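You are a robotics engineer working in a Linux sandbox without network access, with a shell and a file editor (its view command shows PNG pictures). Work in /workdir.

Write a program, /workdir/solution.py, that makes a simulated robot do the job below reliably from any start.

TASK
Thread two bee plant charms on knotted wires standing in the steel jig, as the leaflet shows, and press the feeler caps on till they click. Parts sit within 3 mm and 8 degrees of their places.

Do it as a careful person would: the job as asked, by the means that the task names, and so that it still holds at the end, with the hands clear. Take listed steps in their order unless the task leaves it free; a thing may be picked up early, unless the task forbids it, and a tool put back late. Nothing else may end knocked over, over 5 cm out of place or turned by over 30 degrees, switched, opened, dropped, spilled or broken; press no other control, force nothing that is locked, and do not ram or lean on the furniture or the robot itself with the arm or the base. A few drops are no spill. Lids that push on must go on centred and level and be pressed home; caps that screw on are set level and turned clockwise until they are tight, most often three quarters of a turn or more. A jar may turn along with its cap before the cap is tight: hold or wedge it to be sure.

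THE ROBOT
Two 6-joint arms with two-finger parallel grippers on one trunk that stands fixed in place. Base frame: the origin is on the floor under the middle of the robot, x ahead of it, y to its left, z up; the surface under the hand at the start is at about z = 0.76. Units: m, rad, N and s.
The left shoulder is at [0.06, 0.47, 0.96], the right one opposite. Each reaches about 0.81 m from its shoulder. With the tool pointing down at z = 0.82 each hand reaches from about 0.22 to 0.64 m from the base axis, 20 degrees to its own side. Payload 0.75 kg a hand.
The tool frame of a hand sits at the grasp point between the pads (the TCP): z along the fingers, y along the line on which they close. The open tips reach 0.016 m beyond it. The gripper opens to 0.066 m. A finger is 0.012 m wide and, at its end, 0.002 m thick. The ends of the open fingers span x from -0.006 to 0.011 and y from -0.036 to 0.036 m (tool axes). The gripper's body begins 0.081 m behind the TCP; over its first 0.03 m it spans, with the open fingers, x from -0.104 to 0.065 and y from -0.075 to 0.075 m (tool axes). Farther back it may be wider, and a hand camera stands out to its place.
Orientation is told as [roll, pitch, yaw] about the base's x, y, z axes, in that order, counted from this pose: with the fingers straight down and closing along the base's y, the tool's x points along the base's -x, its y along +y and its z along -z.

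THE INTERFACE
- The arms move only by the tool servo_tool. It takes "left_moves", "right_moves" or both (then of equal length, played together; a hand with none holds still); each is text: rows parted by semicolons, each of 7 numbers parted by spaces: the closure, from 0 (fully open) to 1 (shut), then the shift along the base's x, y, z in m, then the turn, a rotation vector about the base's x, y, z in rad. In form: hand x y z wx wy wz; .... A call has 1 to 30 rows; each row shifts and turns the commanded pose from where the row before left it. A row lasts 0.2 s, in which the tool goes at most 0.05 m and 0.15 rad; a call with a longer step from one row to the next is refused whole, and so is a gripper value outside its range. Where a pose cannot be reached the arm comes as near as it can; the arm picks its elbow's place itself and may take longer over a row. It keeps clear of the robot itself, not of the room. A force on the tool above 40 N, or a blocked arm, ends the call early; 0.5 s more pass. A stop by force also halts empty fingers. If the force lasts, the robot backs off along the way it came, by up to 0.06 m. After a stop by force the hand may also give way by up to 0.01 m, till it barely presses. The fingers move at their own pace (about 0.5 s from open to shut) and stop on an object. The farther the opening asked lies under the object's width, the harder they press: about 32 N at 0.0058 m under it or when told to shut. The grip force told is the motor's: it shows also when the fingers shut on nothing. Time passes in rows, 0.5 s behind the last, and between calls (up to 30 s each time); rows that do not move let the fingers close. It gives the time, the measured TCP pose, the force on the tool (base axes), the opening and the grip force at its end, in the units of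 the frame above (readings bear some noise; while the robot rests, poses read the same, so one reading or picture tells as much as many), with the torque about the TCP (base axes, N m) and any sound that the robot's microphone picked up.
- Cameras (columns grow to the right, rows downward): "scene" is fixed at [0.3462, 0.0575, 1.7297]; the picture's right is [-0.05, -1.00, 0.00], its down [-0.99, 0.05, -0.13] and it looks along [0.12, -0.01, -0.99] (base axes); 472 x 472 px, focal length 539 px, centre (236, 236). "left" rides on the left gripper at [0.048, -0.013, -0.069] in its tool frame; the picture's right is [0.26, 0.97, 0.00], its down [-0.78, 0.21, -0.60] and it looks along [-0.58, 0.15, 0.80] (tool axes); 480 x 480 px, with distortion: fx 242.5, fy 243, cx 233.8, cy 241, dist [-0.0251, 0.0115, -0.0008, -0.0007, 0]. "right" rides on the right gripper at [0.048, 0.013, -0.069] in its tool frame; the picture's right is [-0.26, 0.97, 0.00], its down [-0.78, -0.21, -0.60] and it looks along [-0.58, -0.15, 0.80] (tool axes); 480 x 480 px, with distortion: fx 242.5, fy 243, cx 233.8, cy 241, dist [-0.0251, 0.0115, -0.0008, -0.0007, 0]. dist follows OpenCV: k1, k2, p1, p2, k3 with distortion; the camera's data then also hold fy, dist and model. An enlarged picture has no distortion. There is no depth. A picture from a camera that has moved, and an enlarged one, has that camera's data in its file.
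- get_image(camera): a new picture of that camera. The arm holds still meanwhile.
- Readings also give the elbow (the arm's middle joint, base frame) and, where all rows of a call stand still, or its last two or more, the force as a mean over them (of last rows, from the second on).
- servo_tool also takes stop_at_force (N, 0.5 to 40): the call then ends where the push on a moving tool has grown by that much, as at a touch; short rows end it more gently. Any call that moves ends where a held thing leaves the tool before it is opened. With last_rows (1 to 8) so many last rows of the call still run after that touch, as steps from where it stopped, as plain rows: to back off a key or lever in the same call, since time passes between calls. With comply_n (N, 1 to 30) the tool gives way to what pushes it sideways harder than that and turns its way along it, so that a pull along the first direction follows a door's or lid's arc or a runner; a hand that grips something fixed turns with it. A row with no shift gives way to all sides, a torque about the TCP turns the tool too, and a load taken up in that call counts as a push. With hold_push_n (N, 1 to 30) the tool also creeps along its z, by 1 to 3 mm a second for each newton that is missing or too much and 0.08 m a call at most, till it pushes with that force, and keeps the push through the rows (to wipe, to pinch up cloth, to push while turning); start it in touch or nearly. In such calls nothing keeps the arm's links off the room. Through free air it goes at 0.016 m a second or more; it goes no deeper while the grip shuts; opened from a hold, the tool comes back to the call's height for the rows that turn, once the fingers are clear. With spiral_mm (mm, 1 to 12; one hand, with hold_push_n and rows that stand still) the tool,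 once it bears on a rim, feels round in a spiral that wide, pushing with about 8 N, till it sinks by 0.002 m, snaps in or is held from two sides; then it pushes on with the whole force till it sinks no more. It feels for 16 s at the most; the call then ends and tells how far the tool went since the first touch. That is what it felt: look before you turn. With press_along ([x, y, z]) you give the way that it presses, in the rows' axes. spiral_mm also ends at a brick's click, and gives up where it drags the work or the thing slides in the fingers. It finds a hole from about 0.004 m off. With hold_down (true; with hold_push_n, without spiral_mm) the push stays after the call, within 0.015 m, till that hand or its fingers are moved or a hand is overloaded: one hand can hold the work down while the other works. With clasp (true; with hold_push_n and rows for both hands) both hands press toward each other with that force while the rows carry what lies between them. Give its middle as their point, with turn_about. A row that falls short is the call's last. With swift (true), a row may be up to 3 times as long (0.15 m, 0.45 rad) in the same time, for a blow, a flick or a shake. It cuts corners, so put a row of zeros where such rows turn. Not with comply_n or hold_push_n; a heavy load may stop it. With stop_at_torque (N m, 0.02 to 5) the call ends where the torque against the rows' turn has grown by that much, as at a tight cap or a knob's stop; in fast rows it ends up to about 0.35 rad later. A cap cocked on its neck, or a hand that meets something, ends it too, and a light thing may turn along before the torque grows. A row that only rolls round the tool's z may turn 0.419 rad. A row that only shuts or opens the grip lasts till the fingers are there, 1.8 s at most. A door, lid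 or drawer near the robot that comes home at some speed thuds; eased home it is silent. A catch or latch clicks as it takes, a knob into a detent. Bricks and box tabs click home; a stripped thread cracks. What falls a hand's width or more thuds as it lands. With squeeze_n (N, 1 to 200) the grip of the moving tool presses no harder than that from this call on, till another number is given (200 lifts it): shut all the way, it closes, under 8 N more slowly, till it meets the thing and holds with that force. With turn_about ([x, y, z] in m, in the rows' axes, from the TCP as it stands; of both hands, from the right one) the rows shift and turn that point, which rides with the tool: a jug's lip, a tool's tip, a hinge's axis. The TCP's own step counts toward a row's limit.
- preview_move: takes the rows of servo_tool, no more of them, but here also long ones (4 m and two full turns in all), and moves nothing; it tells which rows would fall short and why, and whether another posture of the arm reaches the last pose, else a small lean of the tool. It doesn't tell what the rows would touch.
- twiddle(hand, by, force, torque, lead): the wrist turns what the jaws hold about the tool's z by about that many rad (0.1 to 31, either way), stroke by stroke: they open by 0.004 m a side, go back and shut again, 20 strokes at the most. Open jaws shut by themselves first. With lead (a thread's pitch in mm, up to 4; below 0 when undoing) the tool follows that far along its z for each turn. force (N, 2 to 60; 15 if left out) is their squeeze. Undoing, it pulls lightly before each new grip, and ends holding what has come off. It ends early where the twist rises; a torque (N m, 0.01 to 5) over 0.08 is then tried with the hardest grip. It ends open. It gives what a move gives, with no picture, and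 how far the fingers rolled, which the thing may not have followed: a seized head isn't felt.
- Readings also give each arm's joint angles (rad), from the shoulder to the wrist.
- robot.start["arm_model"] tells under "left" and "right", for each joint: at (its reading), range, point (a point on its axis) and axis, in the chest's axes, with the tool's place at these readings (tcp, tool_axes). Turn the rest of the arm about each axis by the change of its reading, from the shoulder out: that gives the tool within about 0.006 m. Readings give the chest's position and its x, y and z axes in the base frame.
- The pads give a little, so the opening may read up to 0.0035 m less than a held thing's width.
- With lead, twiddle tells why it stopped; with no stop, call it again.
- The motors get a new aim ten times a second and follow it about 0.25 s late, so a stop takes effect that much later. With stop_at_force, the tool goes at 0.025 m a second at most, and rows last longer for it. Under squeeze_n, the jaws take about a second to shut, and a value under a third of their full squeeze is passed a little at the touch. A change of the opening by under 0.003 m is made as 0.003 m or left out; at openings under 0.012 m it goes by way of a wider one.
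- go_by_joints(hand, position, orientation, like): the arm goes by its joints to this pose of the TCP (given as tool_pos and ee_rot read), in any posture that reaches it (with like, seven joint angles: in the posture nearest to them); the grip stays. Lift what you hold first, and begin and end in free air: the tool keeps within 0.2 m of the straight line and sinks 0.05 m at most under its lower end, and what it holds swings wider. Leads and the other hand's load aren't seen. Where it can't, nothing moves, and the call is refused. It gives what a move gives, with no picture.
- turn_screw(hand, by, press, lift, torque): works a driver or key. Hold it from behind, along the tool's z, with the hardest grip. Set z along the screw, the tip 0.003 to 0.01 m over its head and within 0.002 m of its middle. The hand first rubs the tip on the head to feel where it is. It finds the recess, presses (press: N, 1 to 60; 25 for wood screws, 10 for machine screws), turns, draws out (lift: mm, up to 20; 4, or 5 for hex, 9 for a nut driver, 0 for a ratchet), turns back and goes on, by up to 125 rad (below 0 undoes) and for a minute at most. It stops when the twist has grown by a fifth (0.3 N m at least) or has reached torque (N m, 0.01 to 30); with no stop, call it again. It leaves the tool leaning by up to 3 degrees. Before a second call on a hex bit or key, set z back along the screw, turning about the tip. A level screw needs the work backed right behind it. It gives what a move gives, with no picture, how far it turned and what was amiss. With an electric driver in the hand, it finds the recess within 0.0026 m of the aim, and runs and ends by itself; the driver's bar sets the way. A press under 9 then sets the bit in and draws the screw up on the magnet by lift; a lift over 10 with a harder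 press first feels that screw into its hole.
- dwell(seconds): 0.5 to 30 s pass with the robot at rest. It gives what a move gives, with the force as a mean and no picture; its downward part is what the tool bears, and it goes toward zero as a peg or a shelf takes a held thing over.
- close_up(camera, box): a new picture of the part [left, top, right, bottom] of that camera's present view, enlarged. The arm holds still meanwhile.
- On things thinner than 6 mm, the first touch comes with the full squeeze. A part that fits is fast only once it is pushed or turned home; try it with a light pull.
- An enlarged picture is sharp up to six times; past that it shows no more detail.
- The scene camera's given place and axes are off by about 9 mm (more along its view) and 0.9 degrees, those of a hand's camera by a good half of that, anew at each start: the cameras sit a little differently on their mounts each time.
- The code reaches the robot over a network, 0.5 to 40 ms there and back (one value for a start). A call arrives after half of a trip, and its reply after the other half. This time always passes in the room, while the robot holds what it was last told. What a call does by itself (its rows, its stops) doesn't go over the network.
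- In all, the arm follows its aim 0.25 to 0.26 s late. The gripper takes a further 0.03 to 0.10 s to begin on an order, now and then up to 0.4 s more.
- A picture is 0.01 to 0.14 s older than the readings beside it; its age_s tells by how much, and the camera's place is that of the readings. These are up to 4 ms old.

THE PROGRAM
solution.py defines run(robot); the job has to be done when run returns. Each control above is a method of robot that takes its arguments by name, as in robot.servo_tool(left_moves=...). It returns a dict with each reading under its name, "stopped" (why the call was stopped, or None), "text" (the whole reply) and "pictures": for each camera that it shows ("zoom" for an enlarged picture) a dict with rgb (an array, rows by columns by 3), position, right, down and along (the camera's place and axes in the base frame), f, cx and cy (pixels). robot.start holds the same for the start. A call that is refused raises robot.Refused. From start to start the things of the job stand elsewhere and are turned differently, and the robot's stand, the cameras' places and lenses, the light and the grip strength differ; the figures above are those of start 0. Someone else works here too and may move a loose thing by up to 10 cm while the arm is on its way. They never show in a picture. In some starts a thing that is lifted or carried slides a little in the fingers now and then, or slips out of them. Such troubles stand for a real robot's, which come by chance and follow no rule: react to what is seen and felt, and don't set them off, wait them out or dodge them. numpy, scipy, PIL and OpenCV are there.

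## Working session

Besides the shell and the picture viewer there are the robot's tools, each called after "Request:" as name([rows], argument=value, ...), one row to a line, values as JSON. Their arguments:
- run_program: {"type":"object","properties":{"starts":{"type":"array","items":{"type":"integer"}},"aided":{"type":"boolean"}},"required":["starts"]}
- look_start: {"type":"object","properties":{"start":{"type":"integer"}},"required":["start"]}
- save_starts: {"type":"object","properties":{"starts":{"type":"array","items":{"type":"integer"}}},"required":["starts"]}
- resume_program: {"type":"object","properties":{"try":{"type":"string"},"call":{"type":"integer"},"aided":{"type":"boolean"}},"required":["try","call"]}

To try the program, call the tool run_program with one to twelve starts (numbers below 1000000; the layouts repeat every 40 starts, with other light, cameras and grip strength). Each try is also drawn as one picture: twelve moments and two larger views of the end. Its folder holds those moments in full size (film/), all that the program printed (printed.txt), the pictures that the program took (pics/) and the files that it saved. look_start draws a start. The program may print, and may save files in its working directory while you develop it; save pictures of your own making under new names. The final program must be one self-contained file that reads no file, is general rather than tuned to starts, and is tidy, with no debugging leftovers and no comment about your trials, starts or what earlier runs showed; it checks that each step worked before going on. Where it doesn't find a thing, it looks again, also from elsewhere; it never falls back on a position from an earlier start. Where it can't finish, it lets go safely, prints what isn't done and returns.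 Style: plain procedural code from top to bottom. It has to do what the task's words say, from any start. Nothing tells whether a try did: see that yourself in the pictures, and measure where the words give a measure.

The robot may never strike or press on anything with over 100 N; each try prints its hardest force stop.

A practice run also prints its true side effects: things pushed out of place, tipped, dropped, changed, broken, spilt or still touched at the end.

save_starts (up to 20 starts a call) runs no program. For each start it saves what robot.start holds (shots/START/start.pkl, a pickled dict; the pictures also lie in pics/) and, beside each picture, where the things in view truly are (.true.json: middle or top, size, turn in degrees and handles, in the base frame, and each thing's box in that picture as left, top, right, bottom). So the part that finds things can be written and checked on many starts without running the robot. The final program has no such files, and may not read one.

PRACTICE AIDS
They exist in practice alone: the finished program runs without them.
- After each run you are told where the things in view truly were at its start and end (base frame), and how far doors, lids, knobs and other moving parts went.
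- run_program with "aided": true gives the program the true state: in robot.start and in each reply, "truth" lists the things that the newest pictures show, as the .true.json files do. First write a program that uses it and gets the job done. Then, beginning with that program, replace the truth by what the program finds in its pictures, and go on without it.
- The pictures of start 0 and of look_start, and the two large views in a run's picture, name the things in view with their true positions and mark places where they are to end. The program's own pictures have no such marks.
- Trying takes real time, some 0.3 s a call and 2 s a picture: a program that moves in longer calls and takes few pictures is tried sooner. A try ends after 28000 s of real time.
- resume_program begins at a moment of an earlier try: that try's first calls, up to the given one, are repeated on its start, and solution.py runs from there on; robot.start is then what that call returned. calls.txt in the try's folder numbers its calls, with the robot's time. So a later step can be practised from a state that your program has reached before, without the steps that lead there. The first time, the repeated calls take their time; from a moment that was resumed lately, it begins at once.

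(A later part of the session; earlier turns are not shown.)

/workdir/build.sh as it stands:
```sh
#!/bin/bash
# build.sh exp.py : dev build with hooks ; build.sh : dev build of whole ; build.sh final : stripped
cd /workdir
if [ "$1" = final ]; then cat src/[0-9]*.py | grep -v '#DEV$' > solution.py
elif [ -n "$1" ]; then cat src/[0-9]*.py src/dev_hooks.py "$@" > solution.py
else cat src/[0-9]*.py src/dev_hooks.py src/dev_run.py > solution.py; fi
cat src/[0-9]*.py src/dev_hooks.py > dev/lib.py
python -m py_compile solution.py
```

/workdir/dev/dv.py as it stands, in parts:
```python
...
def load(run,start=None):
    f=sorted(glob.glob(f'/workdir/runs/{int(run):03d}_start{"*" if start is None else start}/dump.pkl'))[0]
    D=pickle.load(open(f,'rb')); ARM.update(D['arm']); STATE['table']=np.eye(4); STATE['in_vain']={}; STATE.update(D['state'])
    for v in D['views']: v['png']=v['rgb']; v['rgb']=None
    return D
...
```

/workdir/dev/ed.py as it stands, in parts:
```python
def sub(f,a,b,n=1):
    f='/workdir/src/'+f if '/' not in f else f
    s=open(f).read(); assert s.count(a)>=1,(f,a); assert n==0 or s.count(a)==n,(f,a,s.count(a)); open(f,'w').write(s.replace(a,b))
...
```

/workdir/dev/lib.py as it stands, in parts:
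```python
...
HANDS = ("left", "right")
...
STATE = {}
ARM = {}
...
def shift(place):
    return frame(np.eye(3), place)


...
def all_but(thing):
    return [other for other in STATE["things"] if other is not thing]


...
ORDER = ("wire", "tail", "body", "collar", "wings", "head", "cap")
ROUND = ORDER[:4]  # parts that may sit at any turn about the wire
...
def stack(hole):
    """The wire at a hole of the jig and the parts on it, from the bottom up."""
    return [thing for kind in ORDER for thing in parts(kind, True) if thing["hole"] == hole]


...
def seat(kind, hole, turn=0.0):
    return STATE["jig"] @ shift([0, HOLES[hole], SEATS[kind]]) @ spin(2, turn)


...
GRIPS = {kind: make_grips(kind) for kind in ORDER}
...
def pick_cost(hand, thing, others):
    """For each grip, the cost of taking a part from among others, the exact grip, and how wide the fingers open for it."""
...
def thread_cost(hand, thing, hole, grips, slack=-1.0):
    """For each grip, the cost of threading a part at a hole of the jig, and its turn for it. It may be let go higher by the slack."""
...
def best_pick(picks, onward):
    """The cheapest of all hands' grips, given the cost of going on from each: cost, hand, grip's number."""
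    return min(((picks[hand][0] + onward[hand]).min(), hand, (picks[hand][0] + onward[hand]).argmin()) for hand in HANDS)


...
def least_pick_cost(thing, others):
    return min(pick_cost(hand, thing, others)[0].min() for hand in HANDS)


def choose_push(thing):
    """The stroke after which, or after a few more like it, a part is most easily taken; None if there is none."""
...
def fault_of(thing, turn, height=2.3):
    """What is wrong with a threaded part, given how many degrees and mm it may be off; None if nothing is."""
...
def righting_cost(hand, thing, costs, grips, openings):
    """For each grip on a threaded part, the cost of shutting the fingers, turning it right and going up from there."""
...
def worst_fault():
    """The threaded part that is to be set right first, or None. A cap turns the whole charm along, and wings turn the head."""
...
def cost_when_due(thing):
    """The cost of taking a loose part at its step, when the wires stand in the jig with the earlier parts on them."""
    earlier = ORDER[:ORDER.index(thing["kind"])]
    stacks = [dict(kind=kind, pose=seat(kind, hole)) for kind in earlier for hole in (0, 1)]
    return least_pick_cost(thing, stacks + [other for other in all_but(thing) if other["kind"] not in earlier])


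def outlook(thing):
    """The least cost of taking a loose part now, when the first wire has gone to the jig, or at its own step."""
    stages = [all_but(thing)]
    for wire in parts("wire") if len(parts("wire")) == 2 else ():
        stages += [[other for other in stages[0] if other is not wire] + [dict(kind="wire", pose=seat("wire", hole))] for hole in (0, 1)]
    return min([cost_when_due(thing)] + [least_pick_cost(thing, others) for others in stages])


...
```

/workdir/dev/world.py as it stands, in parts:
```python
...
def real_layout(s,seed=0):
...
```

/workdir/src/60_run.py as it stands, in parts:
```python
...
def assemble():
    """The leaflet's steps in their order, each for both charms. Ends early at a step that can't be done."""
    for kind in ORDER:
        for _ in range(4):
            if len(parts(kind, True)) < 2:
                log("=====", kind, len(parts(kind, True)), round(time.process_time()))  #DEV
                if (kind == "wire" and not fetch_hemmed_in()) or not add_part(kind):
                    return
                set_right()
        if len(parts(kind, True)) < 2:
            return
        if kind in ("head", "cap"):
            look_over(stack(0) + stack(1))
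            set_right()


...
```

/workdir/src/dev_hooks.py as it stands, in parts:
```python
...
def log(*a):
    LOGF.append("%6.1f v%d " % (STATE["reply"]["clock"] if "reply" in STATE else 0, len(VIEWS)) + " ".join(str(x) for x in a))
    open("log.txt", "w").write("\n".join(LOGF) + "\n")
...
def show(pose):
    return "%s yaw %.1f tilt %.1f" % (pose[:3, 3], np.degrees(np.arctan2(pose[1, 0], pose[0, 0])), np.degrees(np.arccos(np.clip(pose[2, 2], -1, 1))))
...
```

```bash
cd /workdir; cat src/dev_hooks.py src/dev_run.py dev/dv.py dev/L.sh dev/ed.py dev/lint.py; cat dev/c1.py dev/w2.py dev/world.py
```

```text
import pickle, time
np.set_printoptions(precision=2, suppress=True, linewidth=200, legacy="1.25")
TRACE, VIEWS, LOGF, CAP = [], [], [], 9000
def log(*a):
    LOGF.append("%6.1f v%d " % (STATE["reply"]["clock"] if "reply" in STATE else 0, len(VIEWS)) + " ".join(str(x) for x in a))
    open("log.txt", "w").write("\n".join(LOGF) + "\n")
def keep(view, **more):
    v = dict(view, slopes=None, rgb=cv2.imencode(".png", np.uint8(view["rgb"]))[1], clock=STATE["reply"]["clock"], **more)
    v["cal"] = {h: {k: ARM[h][k] for k in ("base", "offsets", "mount")} for h in HANDS}
    view["n"] = v["n"] = len(VIEWS)
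    VIEWS.append(v)
def dump(**more):
    pickle.dump(dict(views=VIEWS, trace=TRACE, arm=ARM, state={k: v for k, v in STATE.items() if k not in ("robot", "reply")}, **more), open("dump.pkl", "wb"))

def note(hand, reply):
    import re
    if reply["clock"] > CAP: raise RuntimeError("sim clock cap")
    if reply["stopped"]: log("STOPPED", hand, reply["stopped"])
    new = set(reply) - STATE.setdefault("keys", set(reply)); STATE["keys"] |= new
    if new: log("KEYS", {k: reply[k] for k in new})
    m = re.findall(r"[^.\n]*(?:click|thud|sound|hear|short)[^.\n]*", reply["text"])
    if m: log("TEXT", m)
def show(pose):
    return "%s yaw %.1f tilt %.1f" % (pose[:3, 3], np.degrees(np.arctan2(pose[1, 0], pose[0, 0])), np.degrees(np.arccos(np.clip(pose[2, 2], -1, 1))))
def mark(views, kind, fit):
    for v, o in zip(views, fit["offsets"]):
        if "n" in v: VIEWS[v["n"]].setdefault("marks", []).append((kind, fit["pose"], o + (v["centre"] - VIEWS[v["n"]]["centre"]) / scale_at(v, fit["pose"][:3, 3]), fit["score"]))
def realign(view, pose):
    VIEWS[view["n"]]["pose"] = pose
def keep_map(grid, votes):
    STATE["maps"] = STATE.get("maps", 0) + 1
    cv2.imwrite("map%d.png" % STATE["maps"], np.uint8(np.clip(votes[..., [2, 0, 1]] * 300, 0, 255)))
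main = run
def run(robot):
    try:
        main(robot)
        for hole in (0, 1):
            for t in stack(hole): log("END", t["kind"], show(t["pose"]))
        log("cpu", time.process_time())
    except Exception:
        import traceback; log(traceback.format_exc()); raise
    finally:
        for t in STATE["things"]: t.pop("views", None)
        dump()
from lib import *
import glob
def load(run,start=None):
    f=sorted(glob.glob(f'/workdir/runs/{int(run):03d}_start{"*" if start is None else start}/dump.pkl'))[0]
    D=pickle.load(open(f,'rb')); ARM.update(D['arm']); STATE['table']=np.eye(4); STATE['in_vain']={}; STATE.update(D['state'])
    for v in D['views']: v['png']=v['rgb']; v['rgb']=None
    return D
def V(D,n):
    v=dict(D['views'][n]); v['rgb']=np.float32(cv2.imdecode(v['png'],1)); v['slopes']=tone_slopes(v['rgb'],1.1); v.setdefault('slack',0.5); return v
def img(v,gamma=1): return np.ascontiguousarray(np.uint8(255*(v['rgb'][...,::-1]/255)**gamma))
def dots(im,uv,col=(0,0,255),r=1):
    for u in np.reshape(uv,(-1,2)):
        if np.isfinite(u).all() and abs(u).max()<5000: cv2.circle(im,tuple(np.int32(u*16)),r*16 if r>=1 else int(r*16),col,-1,cv2.LINE_AA,4)
def sheet(ims,n=4,labels=None,flip=True,size=480,f='/workdir/dev/m.png'):
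    W=np.zeros((size*((len(ims)+n-1)//n),size*min(n,len(ims)),3),'uint8')
    for k,i in enumerate(ims):
        i=cv2.resize(i,(size,size),interpolation=cv2.INTER_AREA); i=np.ascontiguousarray(i[::-1,::-1]) if flip else i
        if labels is not None: cv2.putText(i,str(labels[k]),(3,14),0,0.45,(0,0,0),3); cv2.putText(i,str(labels[k]),(3,14),0,0.45,(0,255,255),1)
        W[size*(k//n):size*(k//n+1),size*(k%n):size*(k%n+1)]=i
    cv2.imwrite(f,W)
def rect(v,origin,ex,ez,half,size=640,gamma=0.8,step=2):
    g=(np.arange(size)+0.5)/size*2*half-half
    P=origin+g[None,:,None]*ex-g[:,None,None]*ez
    im=sample(v['rgb'],project(v,P)); im=np.ascontiguousarray(np.uint8(255*(im[...,::-1].clip(0,255)/255)**gamma))
    for a in range(-int(half)//step*step,int(half)+1,step):
        for b in range(-int(half)//step*step,int(half)+1,step):
            cv2.circle(im,(int((a+half)/2/half*size),int((b+half)/2/half*size)),2 if a==0 or b==0 else 1,(0,0,255) if a%10 or b%10 else (0,255,0),-1)
    return im
if __name__=='__main__':
    import sys
    D=load(sys.argv[1],sys.argv[2]); ns=eval(sys.argv[3]); g=float(sys.argv[4]) if len(sys.argv)>4 else 1; sz=int(sys.argv[5]) if len(sys.argv)>5 else 480
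    ns=[n for n in ns if n<len(D['views'])]; STATE['things']=[]
    def marked(n):
        v=V(D,n); im=img(v,g)
        for h in HANDS: ARM[h].update(v['cal'][h])
        last={}
        for kind,T,o,sc in v.get('marks',[]): last.setdefault(kind,(T,o))
        for kind,(T,o) in last.items():
            px=outline(v,SHAPES[kind],T,screens(v),0.7)[1]; dots(im,px+o*scale_at(v,T[:3,3]),(0,0,255) if kind!='wire' else (0,255,0),1)
        return im
    sheet([marked(n) for n in ns],1920//sz,labels=list(ns),size=sz)
#!/bin/bash
# L.sh run start [v0 v1] : brief log ; F=1 for full
f=/workdir/runs/$(printf %03d $1)_start$2/log.txt
pat="glide\|KEYS\|^[a-z]"
[ -z "$F" ] && pat="$pat\|refit\|aligned\|kept\|withdraw\|  wire \|  jig \|options\|   press\|candidate\|direct\|at grip\|eyes\|  home\|  shut\|   drag"
grep -v "$pat" $f | awk -v a=${3:-0} -v b=${4:-9999} '{v=substr($2,2)+0; if (v>=a && v<=b) print}' | sed 's/  */ /g; s/\[ /[/g; s/ \]/]/g' | cut -c1-${W:-150}
def sub(f,a,b,n=1):
    f='/workdir/src/'+f if '/' not in f else f
    s=open(f).read(); assert s.count(a)>=1,(f,a); assert n==0 or s.count(a)==n,(f,a,s.count(a)); open(f,'w').write(s.replace(a,b))
def between(f,a,b,new):
    f='/workdir/src/'+f if '/' not in f else f
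    s=open(f).read(); i=s.index(a); j=len(s) if b is None else s.index(b,i); open(f,'w').write(s[:i]+new+s[j:])
import ast,builtins,sys,symtable
src=open(sys.argv[1] if len(sys.argv)>1 else '/workdir/solution.py').read()
top=symtable.symtable(src,'s','exec'); known={s.get_name() for s in top.get_symbols() if s.is_assigned() or s.is_imported() or s.is_namespace()}|set(dir(builtins)); used=set()
def walk(t):
    for s in t.get_symbols():
        if s.is_referenced() and (s.is_global() or t is top):
            used.add(s.get_name())
            if s.get_name() not in known: print('undefined',s.get_name(),'in',t.get_name())
    for c in t.get_children(): walk(c)
walk(top); print('unused',sorted(known-used-set(dir(builtins))))
from dv import *
import lib
lib.log=lambda *a:None
D=load(29,4)
for t in STATE['things']: print(t['kind'],t.get('hole'),show(t['pose']),t['doubt'])
STATE['things']=[t for t in STATE['things'] if t['kind']!='cap']
print(shoulder_of('left'),shoulder_of('right'))
th=dict(kind='cap',pose=shift([-100,0,6]),doubt=0)
G=GRIPS['cap']
for hole in (0,1):
  for h in HANDS:
    c,turn=thread_cost(h,th,hole,G)
    ok=np.isfinite(c)
    print(hole,h,ok.sum(),c.min())
    line=np.degrees(np.arccos(np.abs(G['grip'][:,1,1]).clip(0,1))).round()
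    for a in np.unique(line[ok]): print('   line',a,c[ok&(line==a)].min().round(1),'pitch',np.unique(np.degrees(np.arcsin(G['grip'][ok&(line==a),2,2])).round()))
from dv import *
import world,lib,sys
D=load(29,16)
arm={h:dict(ARM[h]) for h in HANDS}; table=STATE['table']
th=world.real_layout(16)
for h in HANDS: ARM[h]=arm[h]
STATE['table']=table
P=[m for m in D['views'][74]['marks'] if m[0]=='wings'][-1][1]
print(P, shoulder_of('right'), shoulder_of('left'))
base=[t for t in th[:6] if t['kind']!='wire']
W=lambda *p:[dict(kind='wire',pose=shift([x,y,135.]),doubt=0) for x,y in p]
stages={'now':W((54,95),(54,-95)),'R->0':W((54,95),(10,35)),'L->1':W((54,-95),(10,-35)),'due':W((10,35),(10,-35)),'none':[]}
for place in ((106,-27),(120,-40),(120,0),(140,-7)):
  print(place)
  for name,ws in stages.items():
    row=[]
    for a in range(0,180,15):
        t=dict(kind='wings',pose=shift([*place,4.7])@spin(2,np.radians(a-90))@spin(1,np.pi/2),doubt=0)
        row.append(least_pick_cost(t,base+ws))
    print('%5s'%name,np.round(row,1))
print('y axis of the part', np.degrees(np.arctan2(P[1,1],P[0,1]))%180)
import json,glob
from lib import *
import lib
lib.log=lambda *a:None
AB={'striped body bead':'body','eyelet with wings':'wings','eyed head bead':'head','feeler cap':'cap'}
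def layout(s,seed=0):
    R=np.random.default_rng(seed*100+s); T={}
    for f in glob.glob(f'/workdir/shots/{s}/pics/*.true.json'):
        for t in json.load(open(f))['things']: T[(t['name'],tuple(t['centre']))]=t
    yb=[t['centre'][1] for t in T.values() if t['name']=='pin board'][0]*1e3
    STATE.clear(); STATE.update(things=[],jig=shift([10,0,0]),heard='',table=np.eye(4),capped=[],in_vain={})
    for h in HANDS:
        ARM[h]=dict(base=shift([-495,-yb,-760]),offsets=np.zeros(6),closure=0.,held=None,sweep=[],play=PLAY.copy(),opening=66.)
        r=np.array([0.26*SIDE[h],0.97,0]); d=np.array([-0.78,0.21*SIDE[h],-0.6]); a=np.array([-0.58,0.15*SIDE[h],0.8])
        u,_,v=np.linalg.svd(np.array([r,d,a]).T); ARM[h]['mount']=frame(u@v,[48,-13*SIDE[h],-69])
        ARM[h]['joints']=posture(h,*PARK)
    th=[dict(kind='wire',pose=shift([54,y,133.3]),doubt=0) for y in (95,-95)]+[dict(kind=k,pose=shift([-50,y*sg,z]),doubt=0) for k,y,z in (('tail',105,20.3),('collar',155,19.7)) for sg in (1,-1)]
    for t in T.values():
        if t['name'] not in AB: continue
        k=AB[t['name']]; c=np.array(t['centre'])*1e3-[495,yb,760]; yaw=np.radians(t['yaw']); tilt=t['tilt']; sg=R.choice([-1,1])
        floor=10.1*(c[2]>11.5)
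        if k=='body': P=shift([*c[:2],c[2]+.3])@spin(2,R.uniform(0,6.28))@spin(1,np.radians(tilt))
        elif k=='head': P=shift([*c[:2],c[2]+.3])@spin(2,R.uniform(0,6.28))@spin(1,np.radians(tilt))@spin(2,R.uniform(0,6.28))
        elif k=='cap':
            P=spin(2,yaw-np.pi/2)@spin(1,sg*np.radians(tilt))@spin(2,sg*(0.85 if tilt<90 else 0)); P=shift(c)@P@shift([0,0,-6.3]); P[2,3]=floor+(6.8 if tilt>90 else 6.1)
        else:
            if tilt<45: P=spin(2,yaw-np.pi/2)@spin(0,sg*np.radians(tilt))
            else: P=spin(2,yaw-np.pi/2)@spin(1,sg*np.radians(tilt))@spin(2,R.choice([-1,1])*0.13)
            P=shift(c)@P@shift([0,0,-3]); P[2,3]=max(P[2,3],floor+4.6)
        th.append(dict(kind=k,pose=tidy_pose(k,P),doubt=0,tilt=tilt))
    STATE['things']=th
    return th
def real_layout(s,seed=0):
    th=layout(s,seed); real=[]
    fs=glob.glob(f'/workdir/runs/025_start{s}/dump.pkl')
    if fs: real=[(t['kind'],t['pose']) for t in pickle.load(open(fs[0],'rb'))['state']['things']]
    for k in ('cap','wings','head','body'): real+=[(k,f['pose']) for st,v,f in pickle.load(open(f'/workdir/dev/fits_{k}.pkl','rb')) if st==s]
    for t in th[6:]:
        for k,P in real:
            if k==t['kind'] and length(P[:3,3]-t['pose'][:3,3])<15 and abs(abs(P[2,2])-abs(t['pose'][2,2]))<0.4:
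                P=P.copy(); low=carry(P,np.vstack([p[0] for p in SHAPES[k]['pieces']]))
                P[2,3]-=np.clip((low[:,2]-10.1*(np.abs(low[:,:2])<BOARD-2).all(1)).min(),-1.5,1.5)
                t.update(pose=tidy_pose(k,P),real=True)
    return th
```

```bash
cd /workdir; ./build.sh; cd dev; python lint.py; cat > s1.py <<'E'
from dv import *
import world,lib,sys,time
lib.log=lambda *a:None
# start 11 stack: righting, worst_fault
D=load(29,11)
for t in STATE['things']: print(t['kind'],t.get('hole'),show(t['pose']),t['doubt'])
print(worst_fault() and worst_fault()['kind'])
for t in stack(0)+stack(1):
    if t['kind'] in ROUND: continue
    t0=time.time()
    picks={h:pick_cost(h,t,all_but(t)) for h in HANDS}
    r=best_pick(picks,{h:righting_cost(h,t,*picks[h]) for h in HANDS})
    print(t['kind'],t['hole'],r,fault_of(t,5),round(time.time()-t0,1))
# thread costs
th=world.real_layout(3)
STATE['things']=[t for t in th if t['kind']!='wire']
for kind in ORDER:
    t=dict(kind=kind,pose=shift([-100,0,6]),doubt=0)
    STATE['things']=[t for t in th if ORDER.index(t['kind'])>ORDER.index(kind)]+[dict(kind=k,pose=seat(k,h),hole=h,doubt=0) for k in ORDER[:ORDER.index(kind)] for h in (0,1)]
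    for hole in (0,1):
        for h in HANDS:
            t0=time.time(); c,turn=thread_cost(h,t,hole,GRIPS[kind]); print(kind,hole,h,len(c),np.isfinite(c).sum(),(c<3).sum(),c.min().round(1),round(time.time()-t0,1))
E
python s1.py
```

```text
unused ['make_grips', 'make_shape']
wire 0 [ 11.77  36.57 135.23] yaw 0.1 tilt 2.0 0
wire 1 [ 11.15 -36.98 135.27] yaw -0.6 tilt 1.2 0
tail 0 [10.5  34.85 73.37] yaw 6.8 tilt 2.0 0
tail 1 [  9.84 -36.68  73.39] yaw -4.2 tilt 1.2 0
body 0 [10.82 35.3  89.36] yaw 0.5 tilt 2.0 0
body 1 [ 10.18 -36.76  89.39] yaw 1.9 tilt 1.2 0
collar 0 [ 11.13  35.71 104.25] yaw -0.0 tilt 2.0 0
collar 1 [ 10.5  -36.83 104.28] yaw -0.3 tilt 1.2 0
wings 1 [ 11.02 -38.4  111.86] yaw -1.1 tilt 1.8 0
head 1 [ 10.95 -38.59 121.23] yaw -3.0 tilt 1.8 0
cap 1 [ 11.03 -38.82 134.68] yaw 179.6 tilt 1.7 0
cap 0 [ 10.    33.99 134.47] yaw 173.8 tilt 1.7 0
wings 0 [ 11.18  37.51 111.97] yaw -178.4 tilt 1.6 0
head 0 [ 10.26  35.56 121.69] yaw 3.2 tilt 2.8 0
None
wings 0 (3.177622477219698, 'left', 35) None 0.5
head 0 (0.663265306122651, 'left', 306) None 0.8
cap 0 (0.5408163265308146, 'left', 404) is turned by -6 degrees 1.0
wings 1 (3.0712375939496592, 'right', 915) None 0.7
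head 1 (0.5408163265308144, 'left', 452) None 1.0
cap 1 (0.6452372803068557, 'right', 1001) None 1.2
wire 0 left 1440 420 420 0.1 0.0
wire 0 right 1440 510 510 0.1 0.0
wire 1 left 1440 330 330 0.4 0.0
wire 1 right 1440 600 600 0.1 0.0
tail 0 left 1536 450 420 0.1 0.0
tail 0 right 1536 510 510 0.1 0.0
tail 1 left 1536 390 330 0.3 0.0
tail 1 right 1536 630 630 0.1 0.0
body 0 left 3816 540 480 0.1 0.1
body 0 right 3816 600 570 0.1 0.1
body 1 left 3816 420 330 0.2 0.0
body 1 right 3816 720 690 0.1 0.1
collar 0 left 1536 570 510 0.1 0.0
collar 0 right 1536 600 600 0.1 0.0
collar 1 left 1536 480 420 0.1 0.0
collar 1 right 1536 720 720 0.1 0.0
wings 0 left 1792 388 274 0.1 0.1
wings 0 right 1792 344 232 0.1 0.1
wings 1 left 1792 100 48 0.6 0.0
wings 1 right 1792 592 448 0.1 0.1
head 0 left 7296 65 57 0.1 0.1
head 0 right 7296 51 45 0.1 0.1
head 1 left 7296 13 9 0.2 0.1
head 1 right 7296 134 123 0.1 0.1
cap 0 left 4544 278 208 0.5 0.1
cap 0 right 4544 256 212 0.5 0.1
cap 1 left 4544 108 78 0.5 0.1
cap 1 right 4544 510 412 0.5 0.1
```

```bash
cd /workdir/dev; cat > s2.py <<'E'
from dv import *
import world,lib,sys,time
lib.log=lambda *a:None
D=load(29,16)
arm={h:dict(ARM[h]) for h in HANDS}; table=STATE['table']
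th=world.real_layout(16)
for h in HANDS: ARM[h]=arm[h]
STATE['table']=table
P=[m for m in D['views'][74]['marks'] if m[0]=='wings'][-1][1]
base=[t for t in th[:6]]
w=dict(kind='wings',pose=P,doubt=0)
STATE['things']=base+[w]
print(show(P), least_pick_cost(w,base), cost_when_due(w), outlook(w))
for k in range(4):
    t0=time.time(); p=choose_push(w)
    if p is None: print('none'); break
    w['pose']=p[4]; print(p[1],p[3],show(p[4]),least_pick_cost(w,base),cost_when_due(w),round(time.time()-t0,1))
    if least_pick_cost(w,base)<3.5: break
E
python s2.py
```

```text
[106.62 -26.93   5.57] yaw 131.9 tilt 89.8 inf inf inf
right [20.69 12.17  0.  ] [119.57 -19.18   5.57] yaw 153.7 tilt 89.8 5.857836133454348 inf 4.5
right [ -7.12 -22.92   0.  ] [115.62 -26.55   5.57] yaw 128.1 tilt 89.8 inf inf 7.1
right [-8.79 22.33  0.  ] [117.5  -21.05   5.57] yaw 132.8 tilt 89.8 inf inf 2.4
right [ 9.4  22.08  0.  ] [121.86  -9.9    5.57] yaw 158.5 tilt 89.8 5.870502604021229 inf 4.5
```

```bash
cd /workdir; ls -la --time-style=full-iso runs/029_start*/log.txt | awk '{print $7,$9}'; for s in runs/029_start*; do echo $s $(tail -1 $s/log.txt | cut -c1-60) $(wc -l < $s/calls.txt); done
cd dev; python - <<'E'
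from ed import *
sub('dev_hooks.py','CAP = [], [], [], 9000','CAP, T0 = [], [], [], 7000, time.time()')
sub('60_run.py','round(time.process_time()))  #DEV','round(time.process_time()), "wall", round(time.time() - T0))  #DEV')
sub('dev_run.py','log("cpu", time.process_time())','log("cpu", time.process_time(), "wall", time.time() - T0)')
sub('dev_run.py','log(traceback.format_exc()); raise','log(traceback.format_exc()); print("CRASH", traceback.format_exc()[-600:])')
E
cd ..; ./build.sh
```

```text
22:57:31.856462402 runs/029_start0/log.txt
23:08:48.106075073 runs/029_start1/log.txt
23:09:36.915295964 runs/029_start11/log.txt
22:53:17.332421322 runs/029_start12/log.txt
22:56:00.375527159 runs/029_start16/log.txt
23:01:28.837861014 runs/029_start2/log.txt
23:02:01.116239161 runs/029_start4/log.txt
22:40:43.600502751 runs/029_start5/log.txt
23:00:54.376505955 runs/029_start6/log.txt
23:00:50.009592712 runs/029_start7/log.txt
22:55:56.592447743 runs/029_start8/log.txt
23:12:52.431444718 runs/029_start9/log.txt
runs/029_start0 3221.0 v365 cpu 387.674531713 1779
runs/029_start1 2084
runs/029_start11 3751.8 v406 cpu 463.112259809 2065
runs/029_start12 2876.1 v303 cpu 343.80678022 1629
runs/029_start16 3394.0 v343 cpu 426.653623721 1968
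runs/029_start2 3198.9 v326 cpu 467.463778881 1638
runs/029_start4 3207.9 v312 cpu 624.047088449 1756
runs/029_start5 1965.5 v220 cpu 403.060734709 1075
runs/029_start6 3292.3 v339 cpu 447.982096634 1789
runs/029_start7 3290.4 v335 cpu 476.165777835 1823
runs/029_start8 3119.4 v315 cpu 398.735810635 1662
runs/029_start9 2327
```

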